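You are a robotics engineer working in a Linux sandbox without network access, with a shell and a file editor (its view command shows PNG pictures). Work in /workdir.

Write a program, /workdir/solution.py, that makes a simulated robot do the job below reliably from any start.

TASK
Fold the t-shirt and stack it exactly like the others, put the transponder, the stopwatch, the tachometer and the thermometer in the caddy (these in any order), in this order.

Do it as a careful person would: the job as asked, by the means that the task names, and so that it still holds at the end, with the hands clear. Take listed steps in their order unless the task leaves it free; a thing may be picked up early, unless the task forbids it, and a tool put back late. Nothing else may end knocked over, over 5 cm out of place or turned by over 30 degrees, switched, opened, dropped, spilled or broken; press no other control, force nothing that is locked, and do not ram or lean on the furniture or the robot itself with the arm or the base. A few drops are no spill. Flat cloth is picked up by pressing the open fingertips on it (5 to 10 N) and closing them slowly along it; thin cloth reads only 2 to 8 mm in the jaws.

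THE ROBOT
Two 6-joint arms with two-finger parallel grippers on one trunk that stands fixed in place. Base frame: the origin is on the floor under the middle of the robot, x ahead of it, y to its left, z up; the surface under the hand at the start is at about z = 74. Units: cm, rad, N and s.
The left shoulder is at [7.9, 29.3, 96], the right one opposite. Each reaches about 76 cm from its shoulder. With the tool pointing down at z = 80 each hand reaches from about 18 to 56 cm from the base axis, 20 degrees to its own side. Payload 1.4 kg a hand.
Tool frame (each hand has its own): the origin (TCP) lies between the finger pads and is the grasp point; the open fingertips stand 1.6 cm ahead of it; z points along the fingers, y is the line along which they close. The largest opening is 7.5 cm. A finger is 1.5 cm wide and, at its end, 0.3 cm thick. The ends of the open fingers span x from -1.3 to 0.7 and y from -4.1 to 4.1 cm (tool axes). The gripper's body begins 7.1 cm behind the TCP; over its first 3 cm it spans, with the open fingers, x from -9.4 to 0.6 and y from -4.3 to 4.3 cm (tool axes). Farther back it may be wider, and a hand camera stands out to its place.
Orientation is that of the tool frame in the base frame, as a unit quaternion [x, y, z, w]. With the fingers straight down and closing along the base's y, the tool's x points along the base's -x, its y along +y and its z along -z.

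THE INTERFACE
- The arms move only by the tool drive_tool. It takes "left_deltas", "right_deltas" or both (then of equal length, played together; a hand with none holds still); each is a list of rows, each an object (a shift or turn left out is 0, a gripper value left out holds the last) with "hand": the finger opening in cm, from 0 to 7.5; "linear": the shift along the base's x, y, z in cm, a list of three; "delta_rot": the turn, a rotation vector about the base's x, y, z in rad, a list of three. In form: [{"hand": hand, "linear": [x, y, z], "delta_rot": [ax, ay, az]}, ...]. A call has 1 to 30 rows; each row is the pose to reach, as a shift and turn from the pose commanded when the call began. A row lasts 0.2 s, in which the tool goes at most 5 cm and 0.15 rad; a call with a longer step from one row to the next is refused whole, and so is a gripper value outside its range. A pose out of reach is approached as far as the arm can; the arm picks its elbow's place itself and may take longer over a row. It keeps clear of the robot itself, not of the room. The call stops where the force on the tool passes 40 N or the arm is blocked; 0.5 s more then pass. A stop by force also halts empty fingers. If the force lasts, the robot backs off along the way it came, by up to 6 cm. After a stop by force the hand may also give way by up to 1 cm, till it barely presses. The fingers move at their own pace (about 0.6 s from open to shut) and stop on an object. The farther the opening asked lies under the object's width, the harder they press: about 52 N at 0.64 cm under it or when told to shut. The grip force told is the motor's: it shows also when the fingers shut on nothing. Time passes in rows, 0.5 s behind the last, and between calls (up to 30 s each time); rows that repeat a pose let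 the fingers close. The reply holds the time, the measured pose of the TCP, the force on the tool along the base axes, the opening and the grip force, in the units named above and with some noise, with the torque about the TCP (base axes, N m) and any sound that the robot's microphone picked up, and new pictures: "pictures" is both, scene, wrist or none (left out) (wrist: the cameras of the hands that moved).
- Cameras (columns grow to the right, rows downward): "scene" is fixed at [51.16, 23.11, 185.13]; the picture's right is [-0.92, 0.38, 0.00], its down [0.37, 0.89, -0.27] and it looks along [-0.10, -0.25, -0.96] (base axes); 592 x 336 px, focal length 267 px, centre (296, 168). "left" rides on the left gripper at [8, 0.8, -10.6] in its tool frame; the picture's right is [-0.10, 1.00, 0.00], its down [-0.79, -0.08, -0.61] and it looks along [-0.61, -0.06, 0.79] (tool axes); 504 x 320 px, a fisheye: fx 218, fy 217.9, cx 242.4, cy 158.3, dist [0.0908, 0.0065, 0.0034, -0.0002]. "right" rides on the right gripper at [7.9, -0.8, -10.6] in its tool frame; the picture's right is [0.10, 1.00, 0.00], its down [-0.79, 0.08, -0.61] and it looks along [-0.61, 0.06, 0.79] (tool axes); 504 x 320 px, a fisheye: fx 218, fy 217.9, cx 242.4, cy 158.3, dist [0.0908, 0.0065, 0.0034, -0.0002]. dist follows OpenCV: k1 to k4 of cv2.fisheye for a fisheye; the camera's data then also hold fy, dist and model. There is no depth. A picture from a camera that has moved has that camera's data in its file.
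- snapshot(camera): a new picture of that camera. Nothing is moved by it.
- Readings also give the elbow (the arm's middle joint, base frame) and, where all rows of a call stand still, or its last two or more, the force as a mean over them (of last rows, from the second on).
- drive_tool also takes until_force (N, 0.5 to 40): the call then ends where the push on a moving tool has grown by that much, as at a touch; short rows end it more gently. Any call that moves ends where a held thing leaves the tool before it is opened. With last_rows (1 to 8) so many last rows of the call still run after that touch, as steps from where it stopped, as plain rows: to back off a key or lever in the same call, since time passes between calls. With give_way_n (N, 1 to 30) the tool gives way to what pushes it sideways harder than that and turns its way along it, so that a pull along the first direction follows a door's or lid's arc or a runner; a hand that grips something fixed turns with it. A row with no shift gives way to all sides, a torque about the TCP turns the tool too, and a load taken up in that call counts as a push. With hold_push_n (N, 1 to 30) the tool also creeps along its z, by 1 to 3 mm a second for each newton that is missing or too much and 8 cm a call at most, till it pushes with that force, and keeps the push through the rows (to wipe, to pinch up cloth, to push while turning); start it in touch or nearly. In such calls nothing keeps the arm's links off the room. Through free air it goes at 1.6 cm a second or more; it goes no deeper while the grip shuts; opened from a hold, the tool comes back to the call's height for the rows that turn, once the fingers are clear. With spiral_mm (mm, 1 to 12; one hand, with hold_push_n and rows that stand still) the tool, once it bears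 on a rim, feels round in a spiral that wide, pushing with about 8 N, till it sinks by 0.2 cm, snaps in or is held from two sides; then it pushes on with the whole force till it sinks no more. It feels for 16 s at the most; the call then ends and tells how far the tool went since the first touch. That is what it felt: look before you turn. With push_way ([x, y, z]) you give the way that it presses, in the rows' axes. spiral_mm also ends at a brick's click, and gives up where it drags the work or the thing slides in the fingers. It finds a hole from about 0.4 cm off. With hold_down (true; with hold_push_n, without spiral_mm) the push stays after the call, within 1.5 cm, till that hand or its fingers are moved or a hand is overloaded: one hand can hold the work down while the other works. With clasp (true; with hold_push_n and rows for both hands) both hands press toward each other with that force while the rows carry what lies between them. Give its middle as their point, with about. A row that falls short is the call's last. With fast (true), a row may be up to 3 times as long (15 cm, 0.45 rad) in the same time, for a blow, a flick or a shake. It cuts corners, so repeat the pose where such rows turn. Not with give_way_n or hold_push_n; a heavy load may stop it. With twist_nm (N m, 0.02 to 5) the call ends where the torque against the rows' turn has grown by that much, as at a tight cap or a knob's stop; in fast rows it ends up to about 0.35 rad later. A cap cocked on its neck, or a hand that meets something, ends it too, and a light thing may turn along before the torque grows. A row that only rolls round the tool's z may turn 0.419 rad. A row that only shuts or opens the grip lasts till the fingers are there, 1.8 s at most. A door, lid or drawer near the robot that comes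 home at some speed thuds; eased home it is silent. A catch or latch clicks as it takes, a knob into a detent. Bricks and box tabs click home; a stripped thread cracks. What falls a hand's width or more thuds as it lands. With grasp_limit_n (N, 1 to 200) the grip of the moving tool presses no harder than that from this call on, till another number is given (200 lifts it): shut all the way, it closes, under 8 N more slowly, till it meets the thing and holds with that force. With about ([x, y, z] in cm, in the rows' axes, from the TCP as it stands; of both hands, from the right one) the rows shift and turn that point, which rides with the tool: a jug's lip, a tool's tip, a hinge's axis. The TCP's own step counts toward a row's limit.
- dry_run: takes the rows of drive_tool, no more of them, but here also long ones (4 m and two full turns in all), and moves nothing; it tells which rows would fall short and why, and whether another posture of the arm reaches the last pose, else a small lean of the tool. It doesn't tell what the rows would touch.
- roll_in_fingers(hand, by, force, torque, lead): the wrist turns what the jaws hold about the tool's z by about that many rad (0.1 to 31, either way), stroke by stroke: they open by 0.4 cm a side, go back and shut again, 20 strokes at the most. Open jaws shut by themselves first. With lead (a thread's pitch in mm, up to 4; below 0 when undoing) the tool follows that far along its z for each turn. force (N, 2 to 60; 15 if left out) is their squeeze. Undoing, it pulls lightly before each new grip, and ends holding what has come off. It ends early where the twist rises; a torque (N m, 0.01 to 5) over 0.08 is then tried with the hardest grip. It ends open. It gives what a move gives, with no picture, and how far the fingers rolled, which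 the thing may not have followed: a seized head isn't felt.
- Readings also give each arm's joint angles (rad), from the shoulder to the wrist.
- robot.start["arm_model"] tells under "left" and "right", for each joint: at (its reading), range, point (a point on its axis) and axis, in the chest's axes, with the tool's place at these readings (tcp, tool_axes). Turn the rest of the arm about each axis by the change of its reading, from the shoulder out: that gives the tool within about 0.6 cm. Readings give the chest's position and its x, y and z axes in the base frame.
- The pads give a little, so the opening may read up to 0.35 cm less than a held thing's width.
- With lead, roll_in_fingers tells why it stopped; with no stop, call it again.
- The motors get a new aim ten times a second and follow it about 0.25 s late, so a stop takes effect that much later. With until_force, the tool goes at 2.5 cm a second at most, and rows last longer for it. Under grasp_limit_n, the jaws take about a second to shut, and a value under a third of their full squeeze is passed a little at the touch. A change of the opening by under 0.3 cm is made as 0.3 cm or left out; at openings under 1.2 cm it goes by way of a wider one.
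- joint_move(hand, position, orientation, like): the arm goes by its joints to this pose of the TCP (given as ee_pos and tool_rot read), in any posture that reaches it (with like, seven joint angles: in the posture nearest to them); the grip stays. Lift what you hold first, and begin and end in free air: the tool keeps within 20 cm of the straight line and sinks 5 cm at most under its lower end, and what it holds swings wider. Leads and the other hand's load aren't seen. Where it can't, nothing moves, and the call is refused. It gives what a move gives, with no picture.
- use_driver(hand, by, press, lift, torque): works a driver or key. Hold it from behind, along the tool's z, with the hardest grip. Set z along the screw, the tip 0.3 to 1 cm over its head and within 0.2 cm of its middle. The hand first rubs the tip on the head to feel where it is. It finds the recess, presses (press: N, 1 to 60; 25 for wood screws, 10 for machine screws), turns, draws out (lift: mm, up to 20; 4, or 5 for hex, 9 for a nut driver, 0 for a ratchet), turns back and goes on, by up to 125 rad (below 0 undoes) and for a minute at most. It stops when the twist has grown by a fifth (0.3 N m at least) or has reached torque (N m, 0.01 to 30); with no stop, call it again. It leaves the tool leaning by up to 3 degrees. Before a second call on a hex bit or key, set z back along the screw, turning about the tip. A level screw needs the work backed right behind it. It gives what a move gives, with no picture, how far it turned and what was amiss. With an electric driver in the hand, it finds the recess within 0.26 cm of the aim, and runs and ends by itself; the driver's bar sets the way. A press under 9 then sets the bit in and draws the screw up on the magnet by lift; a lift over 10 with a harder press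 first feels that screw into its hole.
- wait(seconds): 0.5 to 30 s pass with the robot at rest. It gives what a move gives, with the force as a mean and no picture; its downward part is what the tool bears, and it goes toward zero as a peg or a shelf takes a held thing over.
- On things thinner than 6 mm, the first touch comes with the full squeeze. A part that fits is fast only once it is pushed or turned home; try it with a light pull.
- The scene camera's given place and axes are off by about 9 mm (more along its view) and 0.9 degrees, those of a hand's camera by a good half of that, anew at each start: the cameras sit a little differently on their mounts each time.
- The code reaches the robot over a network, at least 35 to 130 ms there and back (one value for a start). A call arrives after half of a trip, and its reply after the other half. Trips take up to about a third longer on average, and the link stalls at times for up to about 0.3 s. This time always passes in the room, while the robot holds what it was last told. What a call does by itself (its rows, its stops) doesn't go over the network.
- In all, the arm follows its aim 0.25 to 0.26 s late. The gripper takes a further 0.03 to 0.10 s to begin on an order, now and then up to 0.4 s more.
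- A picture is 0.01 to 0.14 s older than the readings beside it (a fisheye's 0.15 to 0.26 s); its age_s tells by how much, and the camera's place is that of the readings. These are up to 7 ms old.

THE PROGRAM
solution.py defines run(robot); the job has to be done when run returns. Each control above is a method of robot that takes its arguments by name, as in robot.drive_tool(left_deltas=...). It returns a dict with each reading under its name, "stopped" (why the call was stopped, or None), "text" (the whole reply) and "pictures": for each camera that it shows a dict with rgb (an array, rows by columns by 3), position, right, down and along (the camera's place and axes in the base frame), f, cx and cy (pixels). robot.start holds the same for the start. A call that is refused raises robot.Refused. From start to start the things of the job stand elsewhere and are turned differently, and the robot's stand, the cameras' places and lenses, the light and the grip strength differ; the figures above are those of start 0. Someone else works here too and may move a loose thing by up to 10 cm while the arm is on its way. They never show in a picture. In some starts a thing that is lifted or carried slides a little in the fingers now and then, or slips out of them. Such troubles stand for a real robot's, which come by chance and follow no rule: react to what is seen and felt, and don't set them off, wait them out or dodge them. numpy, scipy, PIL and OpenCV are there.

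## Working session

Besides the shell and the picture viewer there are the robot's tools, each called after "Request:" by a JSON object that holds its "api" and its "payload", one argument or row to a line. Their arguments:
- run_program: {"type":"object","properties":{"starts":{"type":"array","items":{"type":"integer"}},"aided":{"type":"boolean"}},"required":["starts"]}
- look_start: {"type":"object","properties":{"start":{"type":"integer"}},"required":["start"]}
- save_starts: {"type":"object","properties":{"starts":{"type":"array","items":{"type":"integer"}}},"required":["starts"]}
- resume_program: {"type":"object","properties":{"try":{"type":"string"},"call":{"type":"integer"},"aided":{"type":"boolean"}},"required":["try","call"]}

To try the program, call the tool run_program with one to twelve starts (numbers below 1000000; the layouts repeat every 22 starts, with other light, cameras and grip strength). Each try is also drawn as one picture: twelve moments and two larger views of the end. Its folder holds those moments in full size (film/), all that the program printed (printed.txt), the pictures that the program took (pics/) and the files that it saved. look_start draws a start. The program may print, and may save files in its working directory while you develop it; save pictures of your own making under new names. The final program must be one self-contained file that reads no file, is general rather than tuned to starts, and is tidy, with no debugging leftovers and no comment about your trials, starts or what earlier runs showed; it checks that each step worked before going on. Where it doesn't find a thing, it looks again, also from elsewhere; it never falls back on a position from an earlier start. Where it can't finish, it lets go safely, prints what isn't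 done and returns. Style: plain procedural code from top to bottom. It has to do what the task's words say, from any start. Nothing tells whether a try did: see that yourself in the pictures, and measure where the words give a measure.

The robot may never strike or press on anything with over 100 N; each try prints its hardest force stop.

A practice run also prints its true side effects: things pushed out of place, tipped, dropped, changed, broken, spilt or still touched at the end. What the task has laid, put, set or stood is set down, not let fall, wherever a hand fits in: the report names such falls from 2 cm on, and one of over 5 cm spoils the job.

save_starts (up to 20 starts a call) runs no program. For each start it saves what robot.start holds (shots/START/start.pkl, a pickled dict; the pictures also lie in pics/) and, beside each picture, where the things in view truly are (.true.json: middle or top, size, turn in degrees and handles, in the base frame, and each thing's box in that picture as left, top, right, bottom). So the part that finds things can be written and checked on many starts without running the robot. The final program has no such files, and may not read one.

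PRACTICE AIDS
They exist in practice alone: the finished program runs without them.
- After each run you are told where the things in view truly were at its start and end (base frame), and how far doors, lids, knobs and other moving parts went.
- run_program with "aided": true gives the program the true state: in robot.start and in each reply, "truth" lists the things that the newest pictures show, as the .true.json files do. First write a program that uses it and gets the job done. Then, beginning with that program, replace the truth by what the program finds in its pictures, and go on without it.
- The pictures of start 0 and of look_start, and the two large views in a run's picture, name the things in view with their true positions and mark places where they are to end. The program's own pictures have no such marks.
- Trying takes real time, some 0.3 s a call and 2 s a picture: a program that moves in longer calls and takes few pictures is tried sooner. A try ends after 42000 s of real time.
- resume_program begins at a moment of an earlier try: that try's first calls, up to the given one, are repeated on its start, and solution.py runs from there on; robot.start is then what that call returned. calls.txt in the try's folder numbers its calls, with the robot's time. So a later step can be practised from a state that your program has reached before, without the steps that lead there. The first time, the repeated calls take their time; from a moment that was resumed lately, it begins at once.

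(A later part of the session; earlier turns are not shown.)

```bash
cd /workdir && export OMP_NUM_THREADS=1 && cat q20.py y9.py a2.py a4.py && python q20.py 027
```

```text
# strips and how they ended on the pile (scene view and the two last wrist views)
from view6 import *
import glob
ims=[]
for run in sys.argv[1:2]:
  for d in sorted(glob.glob(f'runs/{run}_start*'),key=lambda d:int(d.split('start')[1])):
    st=int(d.split('start')[1]); txt=open(d+'/log.txt').read()
    if 'JUTS' not in txt or sys.argv[2:] and str(st) not in sys.argv[2:]: continue
    rig,S=states(run,st); P=np.array(rig['boxes']['pile']); last=None; L=load(d)
    for n,s in S.items():
        if 'look_at_shirt' in s['who']: last=n
        if s['who']=='lies_neatly':
            rest=txt[txt.index(f'#{n} '):]; e=re.search(r'^END (\w+)',rest,re.M).group(1)
            im,to=canvas(rig,S[last]['pic'],5,75.2,None,26,62,30)
            a=cv2.resize(np.ascontiguousarray(np.rot90(im,-1)),(180,300)); cv2.putText(a,f"{run}:{st}#{last}",(3,15),0,0.5,(0,0,0))
            im,to=canvas(rig,s['pic'],300/36,80.5,P[1],P[0]-18,P[0]+18,18); im=im[:300,:300].copy(); cv2.polylines(im,[np.array([to(q) for q in placed(P,CORNERS*[12.2,10.75])])],True,(0,255,0))
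            cv2.putText(im,f"#{n} {e}",(3,15),0,0.5,(0,255,255))
            w=[r['pictures']['right']['rgb'][:240,:,::-1] for r in L[:n] if 'right' in r['pictures']][-2:]
            ims.append(np.hstack([a,im,cv2.resize(w[0][:,50:260],(240,300)),cv2.resize(w[1][:,215:425],(240,300))]))
sheet(ims,2)
# roll of the tube (print's distance from far body edge) after each lay, for face-up shirts
from view6 import *
import glob
for run in sys.argv[1:]:
  for d in sorted(glob.glob(f'runs/{run}_start*'),key=lambda d:int(d.split('start')[1])):
    st=int(d.split('start')[1]); rig,S=states(run,st); txt=open(d+'/log.txt').read(); line=[]; prev=0
    for n,s in S.items():
        if 'look_at_shirt' not in s['who']: continue
        part=txt[txt.index(f'#{prev} ') if prev else 0:txt.index(f'#{n} ')]; prev=n
        m=re.findall(r'^RELAY (\w+) .*? (True|False) cost',part,re.M); name=(m[-1][0]+('*' if m[-1][1]=='True' else '')) if m else ('STACK,' if 'STACKED' in part else '')+'open'
        mask,white=shirt_mask(rig,s['pic'],1.2 if name=='fold' else .5); p=patches(white); e=''
        if p and area_of(p[0])>38:
            pts=PLAN[p[0]]; mo=cv2.moments(cv2.convexHull(pts.astype(np.float32))); c=hull_centre(pts); a=0.5*np.arctan2(2*mo['mu11'],mo['mu20']-mo['mu02'])-0.058
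            if name=='fold':
                fr,ok=read_strip(rig,mask,white); e=f'[{seen_from(fr,c)[0]:.1f},{np.degrees(wrapped(a-fr[2])):.0f}{"" if ok else " no"}]'
            elif abs(a)<0.8:
                u,v=seen_from(np.array([*c,a]),outline_of(mask)).T; b=(v<-7)&(v>-12)
                if b.any(): e=f'({u[b].max():.0f},{u[b].min():.0f})'
        line.append(name+e)
    print(run,st,' '.join(line[1:]))
# wrist views during square_up, as plan views
from view6 import *
ims=[]
for a in sys.argv[2:]:
    run=sys.argv[1]; st=int(a); d=f'runs/{run}_start{st}'; rig,S=states(run,st); P=np.array(rig['boxes']['pile']); L=load(d)
    row=[]
    for i,r in enumerate(L):
        if 'look_along_edge' in r['who'] and 'right' in r['pictures']:
            tool=measured(dict(reply=L[i-1]),'right'); pic=corrected(dict(r['pictures']['right'],side='right',tool=tool,joints=joints_for('right',*tool)[0]),rig['fixes']['right'])
            im,to=canvas(rig,pic,300/36,80.3,P[1],P[0]-18,P[0]+18,18); im=im[:300,:300].copy(); cv2.polylines(im,[np.array([to(q) for q in placed(P,CORNERS*[12.2,10.75])])],True,(0,255,0))
            cv2.putText(im,f"{st}#{r['n']}",(3,15),0,0.5,(0,255,255)); row.append(im)
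    row=row[-6:]; ims+=row+[0*row[0]]*(6-len(row))
sheet(ims,6)
from view6 import *
import glob
for d in sorted(glob.glob('runs/026_start*')):
    st=int(d.split('start')[1]); rig,S=states('026',st); txt=open(d+'/log.txt').read(); line=[]; done=['open']; angle=None; L=load(d,False); out=[]
    looks=[n for n,s in S.items() if 'look_at_shirt' in s['who']]
    for n,n2 in zip(looks,looks[1:]+[None]):
        rig=dict(L[n]['rig']); part=txt[txt.index(f'#{n} '):txt.index(f'#{n2} ') if n2 else None]
        m=re.findall(r'^RELAY (\w+) .*? (True|False) cost ([-\d.]+)',part,re.M); old=(m[0][0]+'*'*(m[0][1]=='True')) if m else 'STACK' if 'STACKED' in part else 'open'
        mask,white=shirt_mask(rig,S[n]['pic'],1.2 if done[-1]=='fold' else .5)
        strip,slant,neat=read_strip(rig,mask,white) if done[-1]=='fold' else (None,0,False)
        if neat: new='STACK'
        elif len(done)==1: new='open'
        else:
            lay=next_lay(rig,mask,white,done,angle,strip); new=lay['name']+'*'*int(lay['over'])+f"({lay['cost']:.1f})" if lay else 'open'
        out.append(old if new.split('(')[0]==old else f'[{old}->{new}]')
        name=old.strip('*'); done=['open'] if old=='STACK' else done+[name]
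        angle={'top':np.pi/2,'hem':-np.pi/2,'side':rig['place'][2],'fold':rig['place'][2]}.get(name)
    print(st,*out,flush=True)
```

```bash
cd /workdir && for d in runs/026_* runs/027_*; do echo -n "$d: "; grep -E "^(RELAY|STRIP|END|LENGTH|STACKED|NO LAY|NO PINCH)" $d/log.txt | awk '{ if($1=="RELAY"){ printf "%s%s ", $2, ($0 ~ /True cost/ ? "*" : "") } else if($1=="STRIP"){printf "[%s] ", substr($2,1,1)} else if($1=="END"){printf "{%s} ", substr($2,1,1)} else if($1=="LENGTH"){printf "o "} else if($1=="NO"){printf "x "} }'; echo; done
```

```text
runs/026_start69: o o guess o side* side* fold [F] side* guess side top side fold [T] {F} o guess hem side side* fold [T] {T} 
runs/026_start70: o side* side* fold [T] {T} 
runs/026_start71: o top* guess o side* fold [T] {T} 
runs/026_start72: o o o guess side* side* side* fold [T] {T} 
runs/026_start73: o o guess side* fold [T] {T} 
runs/026_start74: o top* hem* side fold [T] {T} 
runs/026_start75: o top* side side* fold [T] {T} 
runs/026_start76: o o guess side* fold [T] {T} 
runs/026_start77: o o top* side fold [T] {T} 
runs/026_start78: o top* hem* side side* side* fold [T] {T} 
runs/026_start87: o o guess o guess top hem* side fold [T] {T} 
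runs/026_start89: o guess o top* side top side fold [T] {T} 
runs/027_start109: o o guess top side fold [T] {F} o guess side fold [T] {F} o o hem* side fold [T] {F} o o top* side side* fold [F] side* side* hem x hem side hem side o guess 
runs/027_start79: o top* hem* side side* fold [T] {T} 
runs/027_start80: o o side top side fold [T] {F} o o hem* side fold [T] {T} 
runs/027_start81: o o hem* side top side fold [F] side* hem side side* x side* x hem* guess top side o guess side* fold [F] side* hem side side* x side* x top x side side* fold [T] {T} 
runs/027_start82: o guess side* hem top* hem* side o side* hem side fold [T] {T} 
runs/027_start83: o top* hem* side top x top side fold [T] {T} 
runs/027_start84: o o side side* fold [T] {F} o o o guess hem* side fold [T] {T} 
runs/027_start85: o o side* side* top side side* hem o guess side side* top side top o top* hem* side side* top side fold [F] side* hem* x hem* guess side* top hem* side fold [F] side* side* fold [F] side* hem* x side* top side fold [T] {T} 
runs/027_start86: o o guess side* side* hem top* hem* x hem* o guess o top* side fold [F] side* side* hem side hem side o guess o guess o guess o guess o guess o guess side* top side fold [T] {F} o o guess 
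runs/027_start88: o o o guess side side* hem side hem o guess o guess side* side* hem side hem o guess side top side side* fold [T] {T} 
runs/027_start90: o guess hem side fold [T] {T} 
runs/027_start91: o o guess o top* hem* side fold [T] {F} o o guess top side fold [T] {T} 
```

View /workdir/v/s.png

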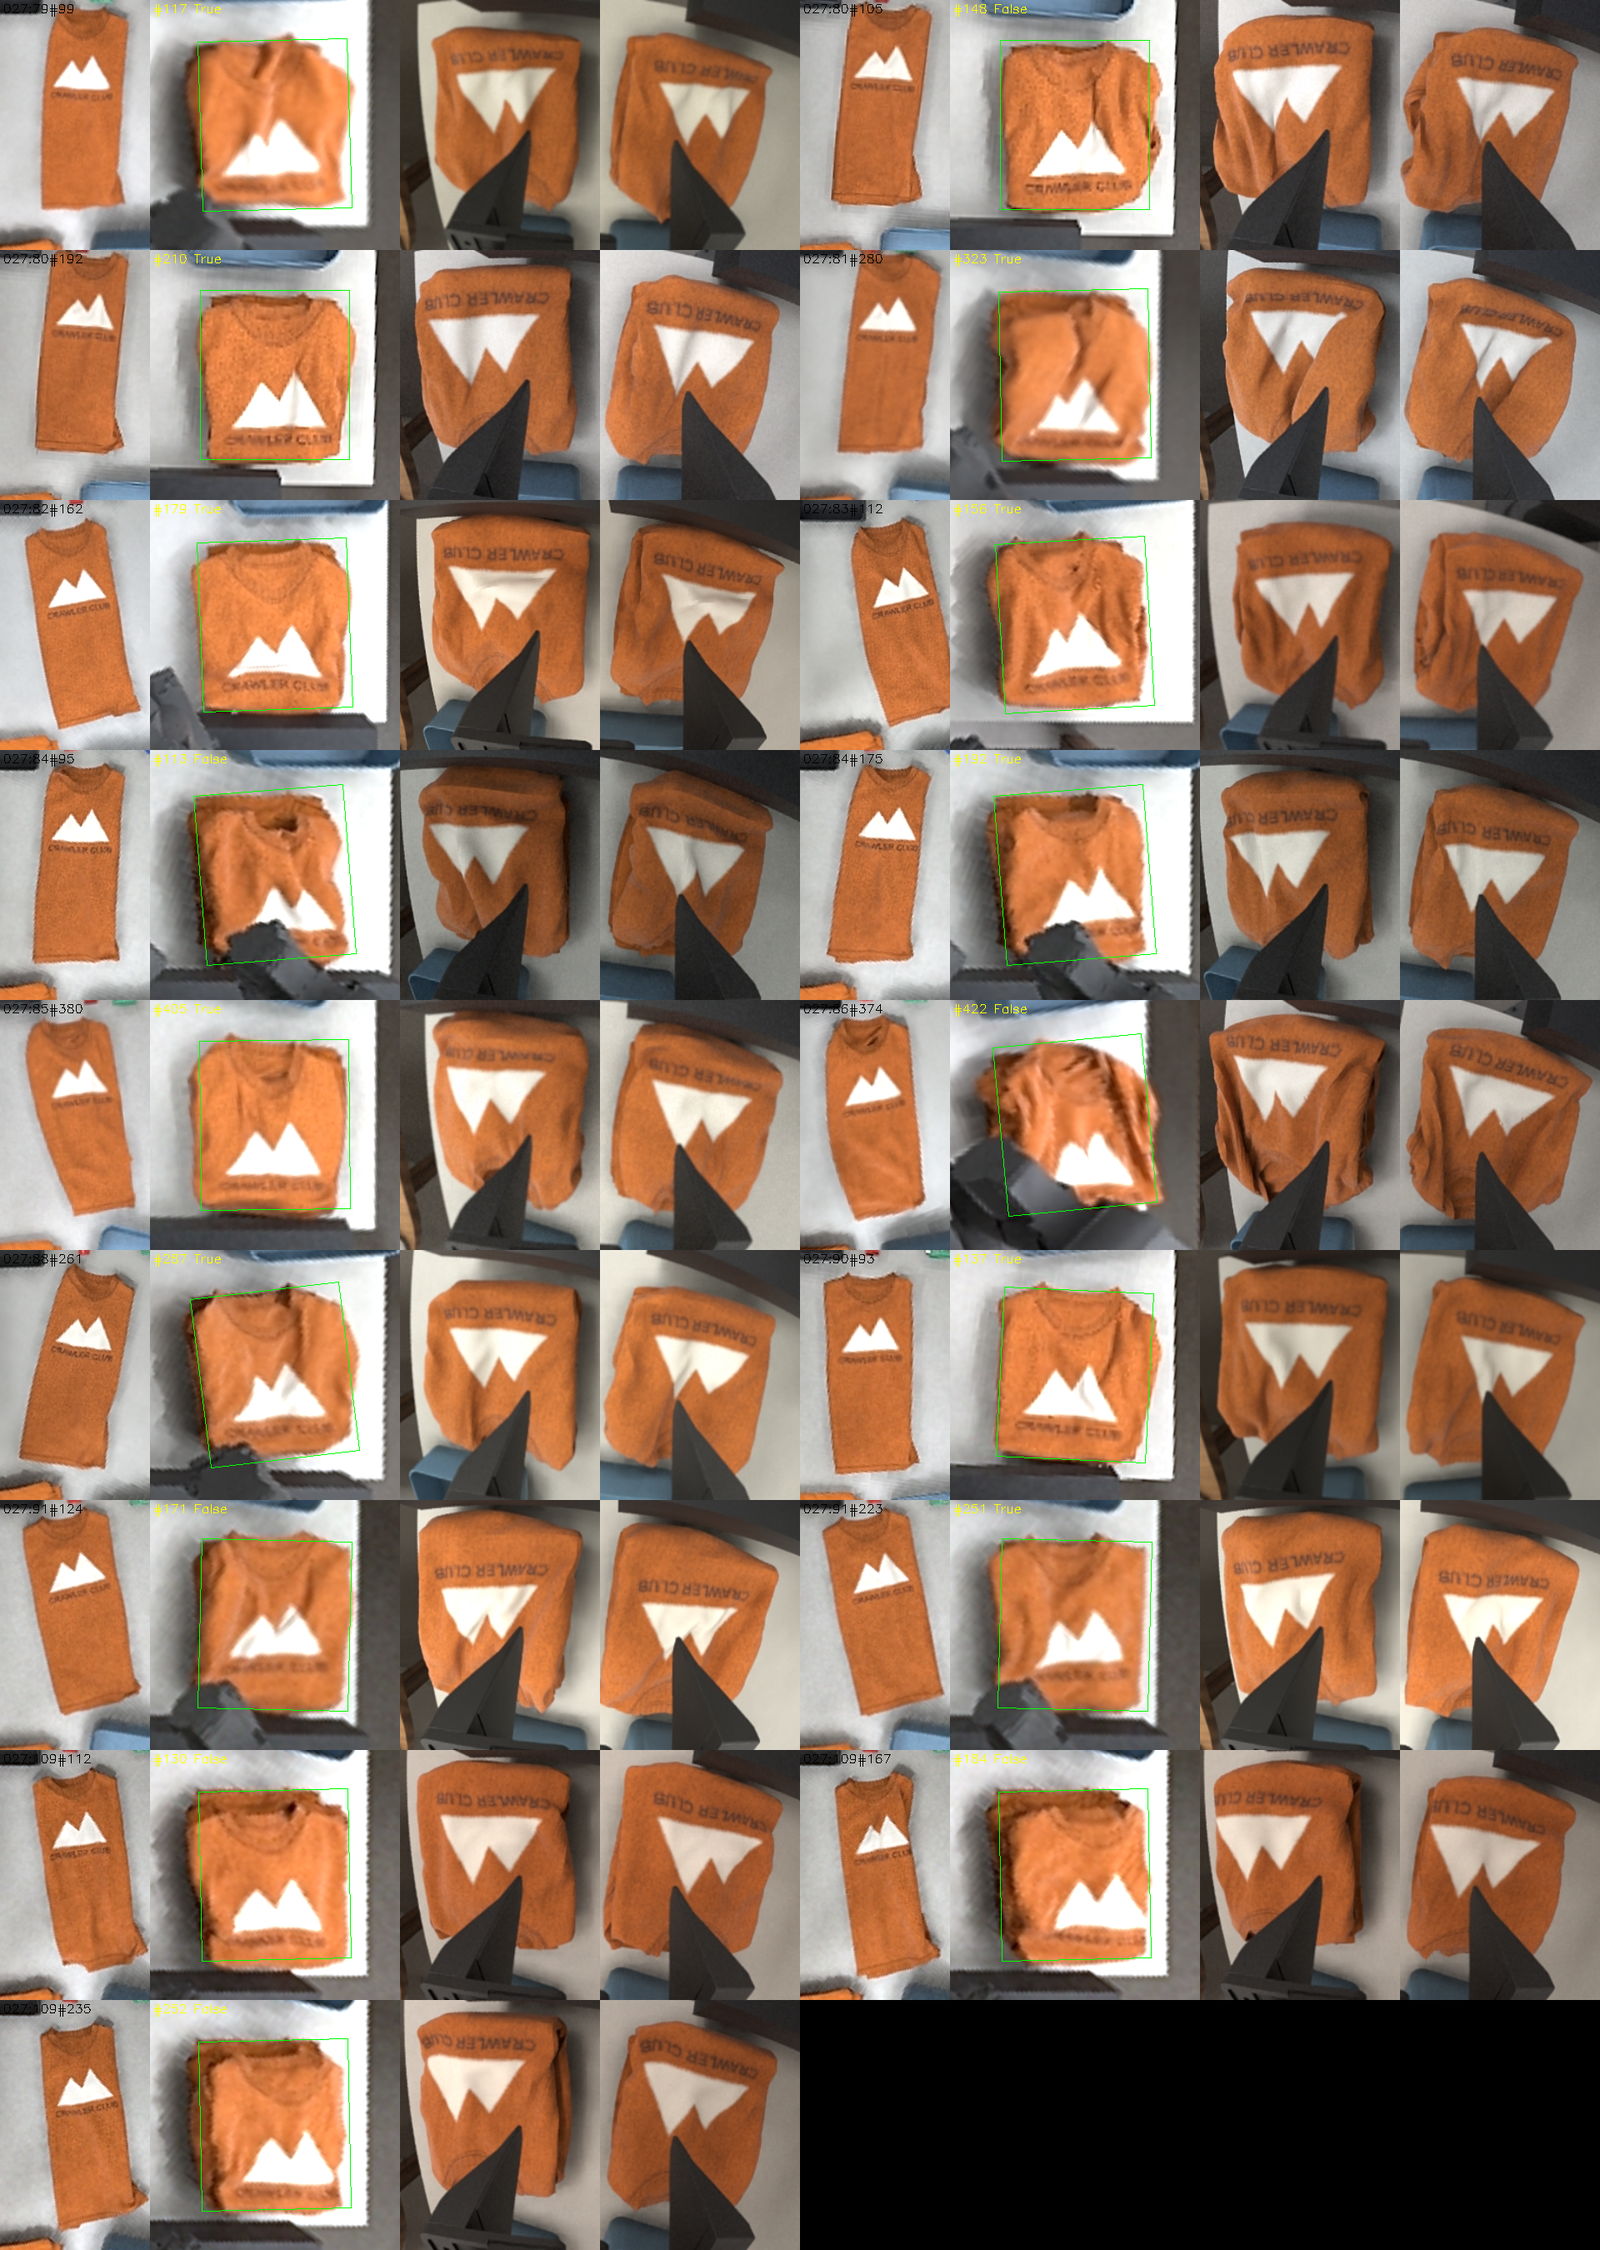

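```bash
cd /workdir && for d in runs/027_*; do echo "== $d"; grep -E "^(STRIP|END|JUTS|CREASE|PRINT|BOX)" $d/log.txt | cut -c1-220; cat $d/printed.txt | tail -5; done
```

```text
== runs/027_start109
BOX pla[4. 0. 0.] bou[50.  69.5  0. ] tra[47.6 25.9  0.3] sto[55.7 42.6  0.9] tac[49.8 34.   0.2] the[68.2 23.3  0.2] pil[ 30.  -39.7   0. ] cad[27.9 32.5  0. ] bas[ 62.7 -42.8   1.3] middle -2.5
STRIP True print [-0.5 32.7  1.3] [ 9.7 10.  10.1 10.2  9.9  9.9  9.8] [10.9  9.1  9.5  9.8  9.9 10.1 10.1] neck 0.09 [-0.9  0. ] v [-0.4  0.2 47.2] umax 11.0 white 56.75
JUTS [0.7 0.7]
CREASE 0.23
PRINT [-0.1 -2.3 -1.5]
END False None
STRIP True print [ 1.2 32.3  9.7] [8.8 8.9 8.9 8.9 8.9 8.8 8.5] [11.1  8.9  8.1  8.   7.7  8.4  9.9] neck 0.1 [0.7 0. ] v [-0.7  0.3 47.3] umax 11.1 white 55.6875
JUTS [-0.4 -0. ]
CREASE 0.22
PRINT [inf inf inf]
END False None
STRIP True print [ 0.4 31.6  3.2] [9.8 9.7 9.7 9.4 9.1 8.9 8.4] [11.5  8.7  8.9  9.1  9.   8.9  9. ] neck 0.12 [-0.2 -0. ] v [-0.7  0.5 47.1] umax 11.5 white 59.75
JUTS [ 0.2 -0. ]
CREASE 0.2
PRINT [inf inf inf]
END False None
STRIP False print [ 1.7 32.1  5.9] [9.3 9.4 9.5 9.4 9.1 8.8 8.4] [11.5  8.8  8.2  8.4  8.4  8.9  9.7] neck 0.13 [0.6 0. ] v [-0.3  0.4 47.3] umax 11.5 white 56.25
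Not done: time
== runs/027_start79
BOX pla[4. 0. 0.] bou[50.  69.3  0. ] tra[41.9 24.1  1.2] sto[52.2 37.2  1.1] tac[64.8 27.6  0.1] the[47.8 23.7  0.6] pil[ 30.2 -40.3   0. ] cad[28.2 32.3 -0. ] bas[ 62.6 -39.7   0. ] middle -2.9
STRIP True print [-0.5 30.7  1.3] [9.  9.1 9.4 9.5 9.4 9.2 8.7] [10.1  8.8  8.8  9.   9.   9.2  9.5] neck 0.31 [0.6 0. ] v [-1.3 -0.5 47.1] umax 10.4 white 65.3125
JUTS [1.  0.2]
CREASE 0.22
PRINT [-0.7 -1.4  3.8]
END True None
== runs/027_start80
BOX pla[4. 0. 0.] bou[50.  69.4  0. ] tra[56.2 19.7  1. ] sto[48.1 43.2  1.5] tac[51.8 34.   1.6] the[62.2 24.2  1.4] pil[ 29.2 -42.9   0. ] cad[27.7 32.4  0. ] bas[ 59.8 -40.5   1.5] middle -4.1
STRIP True print [ 0.3 32.4  5.8] [9.8 9.9 9.9 9.7 9.6 9.5 9.4] [11.4  9.3  8.9  9.3  9.5  9.6  9.8] neck 0.11 [ 0. -0.] v [-1.2 -0.6 47.3] umax 11.5 white 62.75
JUTS [-0.3  1.8]
CREASE 0.23
PRINT [ 0.6 -1.4  1.4]
END False None
STRIP True print [ 0.8 32.2  4.1] [9.3 9.7 9.7 9.5 9.3 9.  8.7] [10.8  8.9  8.9  8.9  9.2  9.4  9.4] neck 0.16 [ 1.1 -0. ] v [-0.8 -0.6 47.2] umax 11.4 white 60.5625
JUTS [0.2 0.6]
CREASE 0.15
PRINT [ 0.6 -1.7  3.7]
END True None
Not done: not in the caddy: thermometer
== runs/027_start81
BOX pla[4. 0. 0.] bou[50.  74.4  0. ] tra[42.6 29.3  0.2] sto[48.1 45.3  1. ] tac[57.3 39.5  0.1] the[49.9 28.7  1. ] pil[ 29.6 -38.3   0. ] cad[28.5 37.4 -0. ] bas[ 61.1 -35.6   1.4] middle 0.7
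STRIP False print [-1.5 32.1  6. ] [ 9.6 10.  10.2 10.1 10.  10.   9.9] [10.2  9.7  9.8  9.7  9.9 10.  10.2] neck 0.2 [-2.4  0. ] v [-1.1  0.  47.6] umax 10.3 white 65.625
STRIP False print [-2.  32.1  9.7] [9.2 9.3 9.4 9.6 9.5 9.2 8.8] [10.5  9.1  8.5  8.8  9.2  9.1  9.7] neck 0.3 [-0.6 -0. ] v [-1.1  0.3 47. ] umax 10.5 white 63.5625
STRIP True print [-0.9 31.3  6.1] [9.6 9.8 9.8 9.8 9.8 9.8 9.5] [10.   9.6  9.4  9.7  9.8  9.6  9.9] neck 0.27 [-1.4 -0. ] v [-1.5 -0.5 46.8] umax 10.0 white 63.5
JUTS [0.7 0.5]
CREASE 0.3
PRINT [-0.2 -2.7  2.8]
END True None
== runs/027_start82
BOX pla[4. 0. 0.] bou[50.  78.9  0. ] tra[44.7 36.4  0.6] sto[62.3 37.9  1.2] tac[42.9 50.6  0.6] the[51.7 33.3  0.3] pil[ 29.1 -29.8   0. ] cad[28.2 41.9  0. ] bas[ 59.5 -34.2   0. ] middle 7.2
STRIP True print [ 0.8 31.2  3.2] [9.5 9.8 9.9 9.9 9.7 9.6 9.5] [10.3  9.5  9.5  9.7  9.7  9.7  9.6] neck 0.08 [0.2 0. ] v [-0.6  0.2 47.1] umax 10.5 white 61.75
JUTS [1.  0.7]
CREASE 0.12
PRINT [-0.  -1.8  0.8]
END True None
== runs/027_start83
BOX pla[4. 0. 0.] bou[50.  69.1  0. ] tra[47.8 23.5  0. ] sto[52.9 41.1  0.8] tac[55.8 31.8  0.5] the[57.  19.8  0.4] pil[ 35.2 -36.9   0.1] cad[33.9 32.1  0. ] bas[ 66.8 -41.6   0.1] middle -1.2
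STRIP True print [ 0.9 30.9  3.1] [ 9.   9.8 10.1  9.9  9.6  9.1  8.8] [10.5  9.2  9.4  9.4  9.4  9.3  9.4] neck 0.28 [0.6 0. ] v [-0.4  0.3 47. ] umax 10.5 white 60.5
JUTS [1.1 0.4]
CREASE 0.24
PRINT [-0.3 -0.7  3.3]
END True None
== runs/027_start84
BOX pla[4. 0. 0.] bou[50.  79.4  0. ] tra[44.9 36.3  1.5] sto[45.7 50.8  1.2] tac[62.3 40.3  0.7] the[61.7 32.4  1.1] cad[27.4 42.4 -0. ] bas[ 58.9 -34.5   1.6] pil[ 28.8 -27.5   0.1] middle 8.6
STRIP True print [-0.  31.7  3. ] [9.5 9.7 9.7 9.3 9.2 9.1 8.9] [10.4  9.3  9.2  9.2  9.1  9.   9.3] neck 0.2 [-0.2 -0. ] v [-0.7  0.3 47.3] umax 10.5 white 61.625
JUTS [-0.5  0.2]
CREASE 0.35
PRINT [ 1.4 -2.8 -8.8]
END False None
STRIP True print [ 1.  32.5  4.4] [9.4 9.4 9.5 9.1 9.1 8.8 8.4] [10.3  9.2  9.2  9.2  8.9  8.7  8.8] neck 0.2 [ 0.1 -0. ] v [-1.   0.3 47.4] umax 10.3 white 61.5
JUTS [0.6 0.2]
CREASE 0.28
PRINT [ 1.5 -1.1  6.2]
END True None
== runs/027_start85
BOX pla[4. 0. 0.] bou[50.  78.8  0. ] tra[47.3 34.6  1.4] sto[43.  43.   0.1] the[57.9 34.8  0.5] tac[55.6 48.   1.1] pil[ 29.6 -32.3   0. ] cad[28.  41.8 -0. ] bas[ 62.4 -31.8   1.3] middle 5.9
STRIP False print [ 2.1 32.4  1.1] [7.6 9.3 9.8 9.8 9.5 9.2 9. ] [9.5 9.1 9.  8.8 9.  9.2 9.7] neck 0.17 [1.3 0. ] v [ 0.6  1.4 47.3] umax 10.0 white 61.8125
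STRIP False print [ 0.6 33.   9.4] [7.6 8.3 8.7 8.8 8.5 8.2 7.8] [11.7  9.5  6.6  6.2  6.3  8.9 10.3] neck 0.15 [ 1.3 -0. ] v [ 0.4  1.  47.2] umax 11.7 white 58.3125
STRIP False print [ 2.4 32.3 18.4] [ 9.   9.8 10.3 10.2  9.6  9.7  9.3] [10.6  9.9  9.1  9.   9.5  9.9 10. ] neck 0.15 [-0.1  0. ] v [ 0.   0.6 47.3] umax 10.6 white 57.9375
STRIP True print [ 1.1 31.9 -4.5] [ 7.6  8.7  9.5 10.  10.2 10.2 10. ] [ 7.8  9.   8.8  9.6  9.9 10.3 10.4] neck 0.16 [ 1.2 -0. ] v [ 0.2  0.9 47.9] umax 10.4 white 64.375
JUTS [1.3 0.2]
CREASE 0.23
PRINT [-0.1 -1.5  0.3]
END True None
== runs/027_start86
BOX pla[4. 0. 0.] bou[50.  69.6  0. ] tra[45.  25.1  1.1] sto[68.3 37.3  0.5] tac[45.6 33.9  0.9] the[52.7 24.8  0.8] cad[28.2 32.6 -0. ] bas[ 61.  -41.3   0.2] pil[ 29.8 -42.6   0.1] middle -3.8
STRIP False print [ 1.8 30.4  8.2] [ 7.6  9.3 10.1 10.1  9.6  9.2  9.2] [8.9 8.9 9.  9.1 9.4 9.7 9.9] neck 0.22 [0.9 0. ] v [ 0.7  1.2 47. ] umax 10.1 white 61.1875
STRIP True print [ 0.7 30.1  8.1] [ 8.8 10.  10.9 10.9 10.6 10.   9.3] [ 9.8  9.9 10.1 10.  10.1 10.3 10.4] neck 0.32 [0.9 0. ] v [-0.4  0.1 47.2] umax 10.9 white 64.125
JUTS [0.4 1. ]
CREASE 0.46
PRINT [ 1.5 -3.1 -7.5]
END False None
Not done: time
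== runs/027_start88
BOX pla[4. 0. 0.] bou[50.  74.1  0. ] tra[40.4 28.8  0.1] sto[52.1 39.7  1.1] tac[40.9 40.7  1.3] the[63.9 25.8  0.6] pil[ 30.3 -32.9   0.1] cad[28.8 37.1 -0. ] bas[ 61.7 -38.9   0.1] middle 3.3
STRIP True print [ 0.1 31.5  5.7] [ 9.8 10.  10.   9.8  9.6  9.1  8.8] [10.5  9.8  9.5  9.7  9.5  9.3  9.2] neck 0.25 [-0.2  0. ] v [-0.4  0.2 47.3] umax 10.5 white 59.1875
JUTS [0.8 1.2]
CREASE 0.31
PRINT [ 0.  -0.5 -5.9]
END True None
== runs/027_start90
BOX pla[4. 0. 0.] bou[50.  73.3  0. ] tra[43.3 29.9  1.3] sto[44.3 40.2  1.4] tac[53.2 38.3  1.5] the[61.7 29.3  0.8] pil[ 29.4 -37.8  -0. ] cad[28.3 36.3 -0. ] bas[ 62.2 -38.6   0.1] middle 0.4
STRIP True print [ 0.5 31.8  4.6] [ 9.5  9.8 10.  10.3 10.2 10.1 10.3] [10.5  9.2  9.6  9.8 10.1 10.4 10.3] neck 0.08 [0.9 0. ] v [-0.3  0.1 47.1] umax 10.6 white 62.0625
JUTS [0.8 1.1]
CREASE 0.22
PRINT [-0.4 -0.3 -1.8]
END True None
== runs/027_start91
BOX pla[4. 0. 0.] bou[50.  78.6  0. ] tra[44.3 33.1  1.3] sto[55.7 49.3  0. ] tac[51.5 42.6  1.3] the[59.4 31.2  1.3] pil[ 29.4 -32.5  -0. ] cad[28.7 41.6 -0. ] bas[ 61.4 -28.7   1.4] middle 5.7
STRIP True print [ 0.6 32.4  4.2] [ 9.7  9.9 10.1 10.4 10.2 10.3 10.3] [10.1  9.6 10.1 10.3 10.1 10.2 10.4] neck 0.09 [0.3 0. ] v [ 0.   0.5 47.3] umax 10.5 white 61.75
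JUTS [0.5 1.2]
CREASE 0.19
PRINT [0.1 1.2 8.5]
END False None
STRIP True print [ 1.1 32.1  3.6] [ 9.9 10.1 10.5 10.7 10.5 10.2 10.1] [10.  10.1 10.2 10.3 10.4 10.3 10.4] neck 0.08 [ 0.2 -0. ] v [-0.1  0.7 47.2] umax 10.7 white 61.25
JUTS [1.2 0.5]
CREASE 0.25
PRINT [0.7 0.3 7.8]
END True None
```

View /workdir/runs/027_start82/film.png

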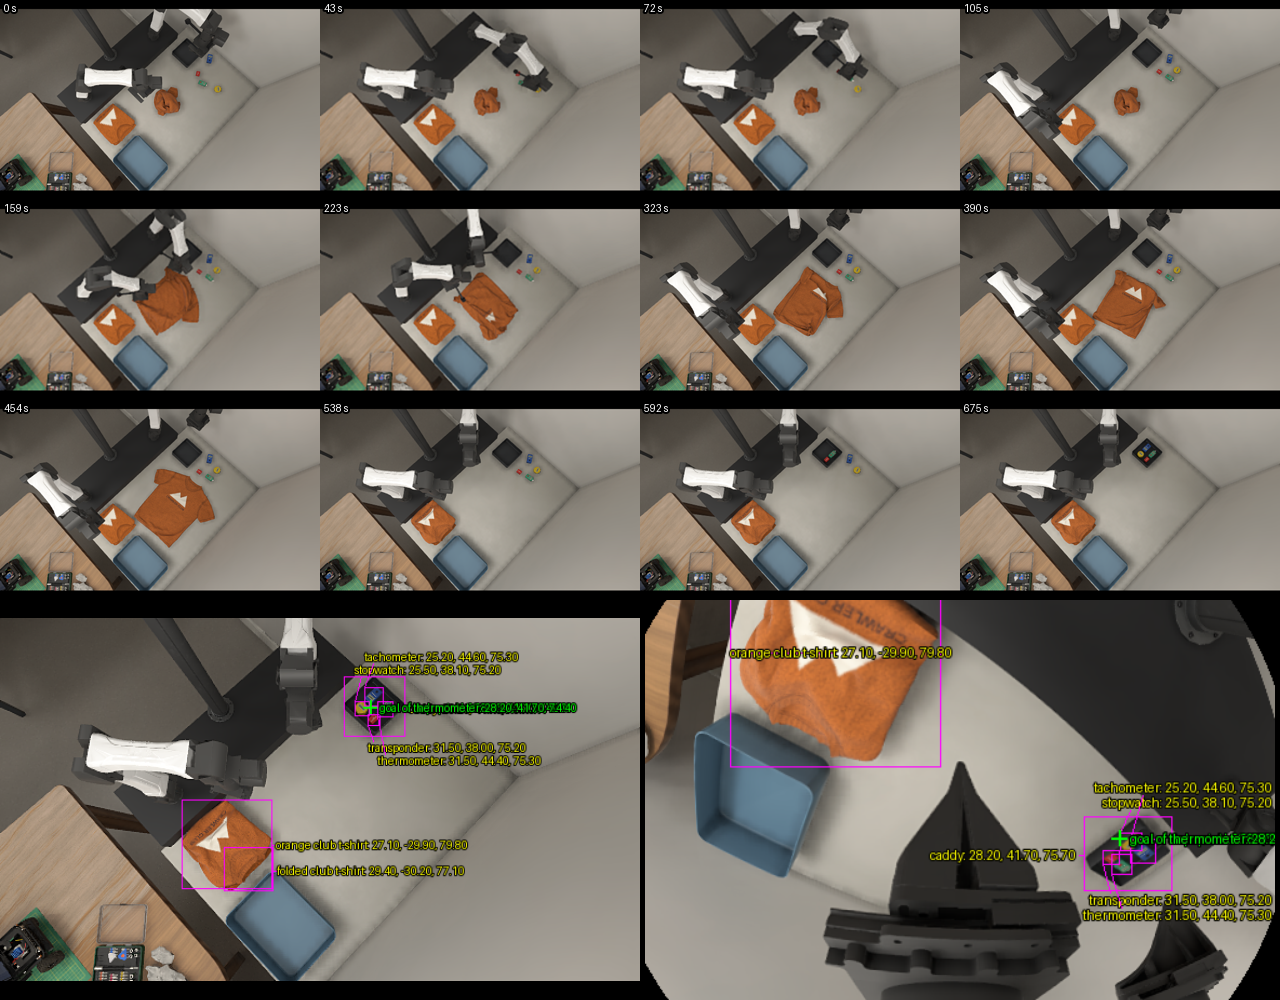

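```bash
cd /workdir && ls runs/027_start82 runs/027_start82/film; cat view6.py; grep -n "stack_strip" runs/027_start82/log.txt | cut -c1-260; grep -n "stack_strip" runs/027_start91/log.txt | cut -c1-260;  grep -n "stack_strip" runs/027_start109/log.txt | cut -c1-260
```

```text
runs/027_start82:
calls.txt
film
film.png
log.pkl
log.txt
pics
printed.txt
solution.py

runs/027_start82/film:
00_0s.png
01_43s.png
02_72s.png
03_105s.png
04_159s.png
05_223s.png
06_323s.png
07_390s.png
08_454s.png
09_538s.png
10_592s.png
11_675s.png
# view6.py run cols scale start:n,n ... calibrated plan views with the pinches that followed
from replay import *
import re,os
ns=program(); globals().update({k:v for k,v in ns.items() if not k.startswith('__')})
def states(run,st):
    f=f'v/st_{run}_{st}.pkl'
    if not os.path.exists(f):
        L=load(f'runs/{run}_start{st}'); last=[r for r in L if 'rig' in r]
        rig=dict(last[-1]['rig']) if last else surveyed(ns,L)[0]; rig.pop('robot',0); rig.pop('reply',0)
        pickle.dump((rig,{r['n']:dict(pic=corrected(r['pictures']['scene'],rig['fixes']['scene']),truth=shirt(r),who=r['who']) for r in L if 'scene' in r['pictures']}),open(f,'wb'))
    return pickle.load(open(f,'rb'))
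def canvas(rig,pic,k,z=74.5,mid=None,x0=14,x1=76,w=31):
    mid=rig['middle'] if mid is None else mid
    X,Y=np.meshgrid(np.arange(x1,x0,-1/k),mid+np.arange(w,-w,-1/k),indexing='ij')
    im=np.clip(sample(balanced(pic),project(pic,np.dstack([X,Y,X*0+z])))[...,::-1]*1.3,0,255).astype(np.uint8).copy()
    return im,lambda p:(int((mid+w-p[1])*k),int((x1-p[0])*k))
def sheet(ims,c):
    ims=ims+[0*ims[0]]*(-len(ims)%c); cv2.imwrite('v/s.png',np.vstack([np.hstack(ims[i:i+c]) for i in range(0,len(ims),c)]))
if __name__=='__main__':
  run=sys.argv[1]; ims=[]
  for a in sys.argv[4:]:
    st,b=a.split(':'); rig,S=states(run,int(st)); txt=open(f'runs/{run}_start{st}/log.txt').read()
    for n in (map(int,b.split(',')) if b else [n for n in S if 'look_at_shirt' in S[n]['who']][1:]):
        im,to=canvas(rig,S[n]['pic'],float(sys.argv[3])); t=S[n]['truth']
        if t:
            for c,p in zip('ABCDN',t['own_corners']+[t['neck']]): cv2.circle(im,to(p),2,(255,255,0),-1); cv2.putText(im,c,to(p),0,0.45,(255,255,0))
        m=re.search(r'^PINCH.*',txt[txt.index(f'#{n} '):],re.M)
        for p in re.findall(r'array\(\[ *([-\d.]+) *, *([-\d.]+) *\]\), ([-\d.]+)',m.group(0)) if m else []:
            p=np.array(p,float); cv2.circle(im,to(p),3,(0,255,0),-1); cv2.line(im,to(p),to(p-4.8*level(p[2])),(0,255,0))
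        cv2.putText(im,f"{st}#{n}",(3,15),0,0.5,(0,0,0)); ims.append(im)
  sheet(ims,int(sys.argv[2]))
246:#163 t=482.1 real=4968 stack_strip/pinch_middle/pinch R[51.6  9.6 77. ] F[-6 -6  8] g5.38/0 
247:#164 t=490.9 real=5153 stack_strip/pinch_middle/pinch R[51.6 10.  77. ] F[-1 -1  7] g0.82/8 
248:#165 t=492.9 real=5197 stack_strip/pinch_middle R[52.2  8.3 77.9] F[-7 -3  1] g0.47/55 
250:#166 t=497.6 real=5279 stack_strip/pinch_middle/pinch L[37.3  6.4 75.9] F[1 0 8] g5.42/0 
251:#167 t=506.0 real=5483 stack_strip/pinch_middle/pinch L[37.5  6.3 75.9] F[ 0 -1  8] g0.7/29 
252:#168 t=513.0 real=5648 stack_strip L[ 39.6 -18.8 107.3] F[ 3 -3  3] g0.66/27 R[ 39.9 -35.9 108.4] F[1 2 2] g0.43/54 
253:#169 t=515.8 real=5702 stack_strip L[ 40.  -20.8 106.7] F[-1  1  0] g0.66/27 R[ 40.1 -37.9 108.1] F[-1  2 -1] g0.43/53 
254:#170 t=520.8 real=5817 stack_strip/glide L[ 20.7 -21.9  82.8] F[-3  6  1] g0.66/26 R[ 20.2 -38.8  82.1] F[-1  2  0] g0.43/52 
255:#171 t=527.6 real=5957 stack_strip/let_go L[ 22.2 -17.4  92.2] F[ 2 -4  0] g2.38/0 R[ 21.3 -43.4  92. ] F[ 0  0 -1] g2.42/0 
178:#125 t=295.9 real=3265 stack_strip/pinch_middle/pinch R[52.  11.3 77. ] F[2 1 6] g5.37/0 
179:#126 t=299.2 real=3331 stack_strip/pinch_middle/pinch R[52.4 11.6 77.4] F[0 1 1] g1.22/1  !! ['stopped in row 6 (right hand): the held thing left the tool; the commanded pose is now the measured one']
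180:#127 t=300.4 real=3354 stack_strip/pinch_middle/pinch R[52.2 11.4 77. ] F[-2 -2  6] g0.61/44 
181:#128 t=302.4 real=3391 stack_strip/pinch_middle R[52.6  9.6 78.2] F[-9 -5  0] g0.59/43 
183:#129 t=306.8 real=3446 stack_strip/pinch_middle/pinch L[37.8  6.7 76.5] F[-4  3  8] g5.37/0 
184:#130 t=314.8 real=3586 stack_strip/pinch_middle/pinch L[38.   6.5 76.5] F[-2  0  8] g0.63/18 
185:#131 t=322.0 real=3720 stack_strip L[ 40.9 -23.1 107.2] F[-5  6 -5] g0.59/16 R[ 39.5 -40.  107.9] F[-1  2 -2] g0.56/41 
186:#132 t=324.6 real=3773 stack_strip L[ 41.1 -25.2 106.9] F[-1  2 -2] g0.59/17 R[ 39.8 -42.  107.7] F[-1  2 -2] g0.56/41 
187:#133 t=329.5 real=3935 stack_strip/glide L[ 21.2 -25.2  82.5] F[ 4 -9  0] g0.46/56 R[ 19.8 -41.5  81.5] F[0 1 1] g0.53/39 
188:#134 t=336.2 real=4170 stack_strip/let_go L[ 22.2 -20.7  92.1] F[-2  2 -1] g2.36/0 R[ 20.9 -46.3  90.9] F[ 0  0 -2] g2.41/0 
319:#224 t=565.6 real=6571 stack_strip/pinch_middle/pinch R[52.6 11.4 77. ] F[4 5 6] g5.36/0 
320:#225 t=573.2 real=6679 stack_strip/pinch_middle/pinch R[52.7 11.5 77. ] F[2 1 6] g0.82/6 
321:#226 t=575.1 real=6709 stack_strip/pinch_middle R[53.5  9.9 78.8] F[3 0 0] g0.42/49 
323:#227 t=579.6 real=6773 stack_strip/pinch_middle/pinch L[38.   6.8 76.5] F[-1  0 10] g5.37/0 
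324:#228 t=588.1 real=6931 stack_strip/pinch_middle/pinch L[38.2  6.7 76.5] F[0 0 8] g0.66/7 
325:#229 t=595.2 real=7081 stack_strip L[ 39.7 -14.2 108.6] F[ 1 -1  0] g0.39/56 R[ 39.7 -31.4 110.1] F[-4  4 -4] g0.41/48 
326:#230 t=598.6 real=7242 stack_strip L[ 40.7 -24.8 106.8] F[-1  1 -1] g0.39/56 R[ 40.  -42.1 108.6] F[-2  2 -2] g0.41/48 
327:#231 t=603.3 real=7350 stack_strip/glide L[ 21.2 -25.   82.8] F[ 2 -4  1] g0.37/55 R[ 20.3 -41.5  82. ] F[-3  4  1] g0.37/47 
328:#232 t=605.6 real=7389 stack_strip/let_go L[ 22.  -20.   92.3] F[-2  1 -1] g2.38/0 R[ 21.5 -45.8  92.1] F[-1  2 -2] g2.38/0 
156:#113 t=254.2 real=2561 stack_strip/pinch_middle/pinch R[52.8 -1.2 75.3] F[2 2 8] g5.4/0 
157:#114 t=257.7 real=2645 stack_strip/pinch_middle/pinch R[53.2 -0.6 75.5] F[3 2 1] g1.16/0  !! ['stopped in row 6 (right hand): the held thing left the tool; the commanded pose is now the measured one']
158:#115 t=259.0 real=2674 stack_strip/pinch_middle/pinch R[52.9 -0.8 75.3] F[2 1 8] g0.35/59 
159:#116 t=261.3 real=2723 stack_strip/pinch_middle R[53.5 -1.8 76.8] F[ 4  1 -2] g0.33/59 
161:#117 t=265.8 real=2804 stack_strip/pinch_middle/pinch L[39.8 -0.9 75.8] F[ 1 -1  9] g5.36/0 
162:#118 t=269.2 real=2872 stack_strip/pinch_middle/pinch L[39.9 -1.1 75.7] F[-1  0  7] g0.49/59 
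163:#119 t=276.1 real=3026 stack_strip L[ 42.1 -30.6 103.9] F[-6  6 -3] g0.49/59 R[ 40.8 -45.  107. ] F[-3  6 -3] g0.31/59 
164:#120 t=278.6 real=3081 stack_strip L[ 42.2 -30.6 104. ] F[-2 -1 -2] g0.49/59 R[ 40.8 -45.  107. ] F[-2  4 -1] g0.31/60 
165:#121 t=283.4 real=3217 stack_strip/glide L[ 22.8 -30.8  82.2] F[-4  7  2] g0.49/59 R[ 20.9 -45.8  83.3] F[0 4 2] g0.3/59 
166:#122 t=285.5 real=3263 stack_strip/let_go L[ 23.7 -26.1  91.7] F[-1  0 -2] g2.39/0 R[ 22.  -50.5  92.8] F[-2  2 -2] g2.4/0 
240:#168 t=417.6 real=4948 stack_strip/pinch_middle/pinch R[50.2 -1.4 75.7] F[-4 -2  9] g5.45/0 
241:#169 t=425.9 real=5126 stack_strip/pinch_middle/pinch R[50.3 -1.5 75.6] F[-2 -1  8] g0.66/21 
242:#170 t=428.3 real=5183 stack_strip/pinch_middle R[51.1 -2.2 76.6] F[1 0 0] g0.46/59 
244:#171 t=432.9 real=5314 stack_strip/pinch_middle/pinch L[40.  -2.4 75.8] F[-3  4  7] g5.39/0 
245:#172 t=441.1 real=5523 stack_strip/pinch_middle/pinch L[40.1 -2.5 75.8] F[1 0 7] g0.63/17 
246:#173 t=448.0 real=5681 stack_strip L[ 41.6 -27.4 105. ] F[-5  5 -2] g0.48/59 R[ 40.7 -40.3 107.8] F[-4  6 -5] g0.43/58 
247:#174 t=450.9 real=5739 stack_strip L[ 42.5 -31.9 104.1] F[-2  1 -2] g0.48/59 R[ 41.4 -44.2 107.1] F[ 0  3 -1] g0.43/58 
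248:#175 t=455.7 real=5846 stack_strip/glide L[ 23.1 -31.9  82.3] F[-1  0  0] g0.47/58 R[ 21.3 -44.9  83.3] F[2 2 1] g0.43/59 
249:#176 t=462.4 real=5987 stack_strip/let_go L[ 23.6 -27.2  92. ] F[-3  5 -2] g2.36/0 R[ 22.2 -49.3  92.9] F[-2  3 -1] g2.43/0 
340:#236 t=622.7 real=7514 stack_strip/pinch_middle/pinch R[52.2 -1.7 75.4] F[-2 -1  9] g5.43/0 
341:#237 t=626.4 real=7564 stack_strip/pinch_middle/pinch R[52.5 -1.5 75.4] F[-1 -2  9] g0.41/58 
342:#238 t=628.6 real=7591 stack_strip/pinch_middle R[53.2 -2.5 76.8] F[-9  0  1] g0.39/59 
344:#239 t=633.2 real=7645 stack_strip/pinch_middle/pinch L[40.6 -1.7 75.8] F[ 2 -2  7] g5.39/0 
345:#240 t=641.3 real=7761 stack_strip/pinch_middle/pinch L[40.7 -1.7 75.8] F[0 0 6] g0.63/19 
346:#241 t=648.2 real=7857 stack_strip L[ 42.4 -31.1 104.5] F[-1 -3  0] g0.46/59 R[ 41.1 -44.5 107.2] F[-5  7 -5] g0.37/59 
347:#242 t=650.7 real=7890 stack_strip L[ 42.5 -31.1 104.6] F[-1 -1  0] g0.46/59 R[ 41.1 -44.5 107.2] F[-2  5 -1] g0.37/59 
348:#243 t=655.5 real=7976 stack_strip/glide L[ 23.  -31.2  82.4] F[-4  5  2] g0.44/59 R[ 21.2 -45.2  83.3] F[2 1 1] g0.37/59 
349:#244 t=662.3 real=8063 stack_strip/let_go L[ 24.  -26.4  92. ] F[-4  7 -1] g2.44/0 R[ 22.2 -49.8  93. ] F[-2  2 -2] g2.36/0 
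```

```bash
cd /workdir && export OMP_NUM_THREADS=1 && python view6.py 027 8 3.2 88: 82: && grep -E "^(LAYS|RELAY|LOOK|MATCH)" runs/027_start88/log.txt | cut -c1-170 | sed 's/{.*}//' | grep -v LOOK
```

```text
MATCH [18.99, 8.84, 4.04] agree 0.23
MATCH [21.32, 27.62, 3.22] agree 0.26
RELAY guess  3.1 False cost -0.73
MATCH [38.31, -19.79, 5.95] agree 0.65
LAYS side*:4.2 top:4.9 top:6.3 hem*:5.3 side:3.4 top*:3.9 top*:5.3 hem:6.3
RELAY side  3.0 False cost 3.51
MATCH [40.88, -18.94, -0.21] agree 0.74
LAYS side*:3.4 top:4.2 top:6.0 hem*:3.6 top*:3.2 top*:5.0 hem:4.6
RELAY side  3.0 True cost 3.5
MATCH [41.8, -20.86, -0.14] agree 0.55
LAYS fold:6.7 side*:5.7 top:3.2 top:5.1 hem*:4.4 top*:4.2 top*:6.1 hem:3.4
RELAY hem  3.1 False cost 3.75
MATCH [20.98, -0.22, -1.36] agree 0.34
LAYS side*:3.5 top:10.1 top:6.8 side:4.8 top*:9.1 top*:5.8
RELAY side  3.0 False cost 5.1
MATCH [41.24, -15.12, -0.15] agree 0.64
LAYS fold:18.3 side*:6.2 top:9.7 top:6.3 hem*:3.5 top*:10.7 top*:7.3 hem:2.5
RELAY hem  3.1 False cost 2.78
MATCH [23.78, 3.74, -1.55] agree 0.42
LAYS side*:4.2 top:7.5 top:6.2 side:4.3 top*:8.5 top*:7.2
MATCH [16.33, -17.78, 5.78] agree 0.51
RELAY guess  3.1 False cost 0.5
MATCH [36.22, -23.17, 5.89] agree 0.45
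MATCH [59.84, 4.32, 1.59] agree 0.56
RELAY guess  3.1 False cost -1.03
MATCH [29.16, -21.86, -0.4] agree 0.46
LAYS side*:4.6 top:4.6 top:5.7 hem*:7.4 side:5.1 top*:3.6 top*:4.7 hem:8.4
RELAY side  3.0 True cost 4.76
MATCH [32.83, -19.35, -0.32] agree 0.23
LAYS side*:4.2 top:4.7 top:7.3 hem*:5.6 top*:3.7 top*:6.3 hem:6.6
RELAY side  3.0 True cost 4.34
MATCH [38.97, -19.11, -0.42] agree 0.26
LAYS fold:15.3 side*:8.0 top:5.2 top:6.1 hem*:6.8 top*:6.2 top*:7.1 hem:5.8
RELAY hem  3.1 False cost 6.03
MATCH [21.71, 3.88, -1.42] agree 0.24
LAYS side*:5.4 top:10.3 top:7.3 side:4.6 top*:9.3 top*:6.3
RELAY side  3.0 False cost 4.89
MATCH [40.59, -15.44, -0.13] agree 0.5
LAYS side*:5.9 top:9.1 top:6.3 hem*:3.5 top*:10.1 top*:7.3 hem:2.5
RELAY hem  3.1 False cost 2.8
MATCH [21.91, 1.2, -1.33] agree 0.36
LAYS side*:3.8 top:10.5 top:7.3 side:5.0 top*:9.5 top*:6.3
MATCH [65.88, 4.41, 1.59] agree 0.43
RELAY guess  3.1 False cost -0.74
MATCH [38.2, -21.06, -0.37] agree 0.41
LAYS side*:5.3 top:4.9 top:6.6 hem*:6.3 side:4.3 top*:3.9 top*:5.6 hem:7.3
RELAY side  3.0 False cost 4.36
MATCH [33.75, -19.04, -0.34] agree 0.29
LAYS side*:5.7 top:4.7 top:6.8 hem*:7.4 top*:3.7 top*:5.8 hem:8.4
RELAY top  3.1 False cost 5.57
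MATCH [66.61, 7.47, 1.53] agree 0.6
LAYS side*:2.7 hem*:5.8 side:3.1 top*:6.6 top*:5.5 hem:6.8
RELAY side  3.0 False cost 3.61
MATCH [41.91, -17.69, -0.13] agree 0.98
LAYS side*:3.5 top:4.6 top:6.5 hem*:3.8 top*:3.6 top*:5.5 hem:4.8
RELAY side  3.0 True cost 3.59
MATCH [41.48, -17.12, -0.11] agree 0.96
LAYS fold:0.5 side*:5.7 top:3.6 top:5.5 hem*:4.8 top*:4.6 top*:6.5 hem:3.8
RELAY fold  -0.2 False cost 0.51
```

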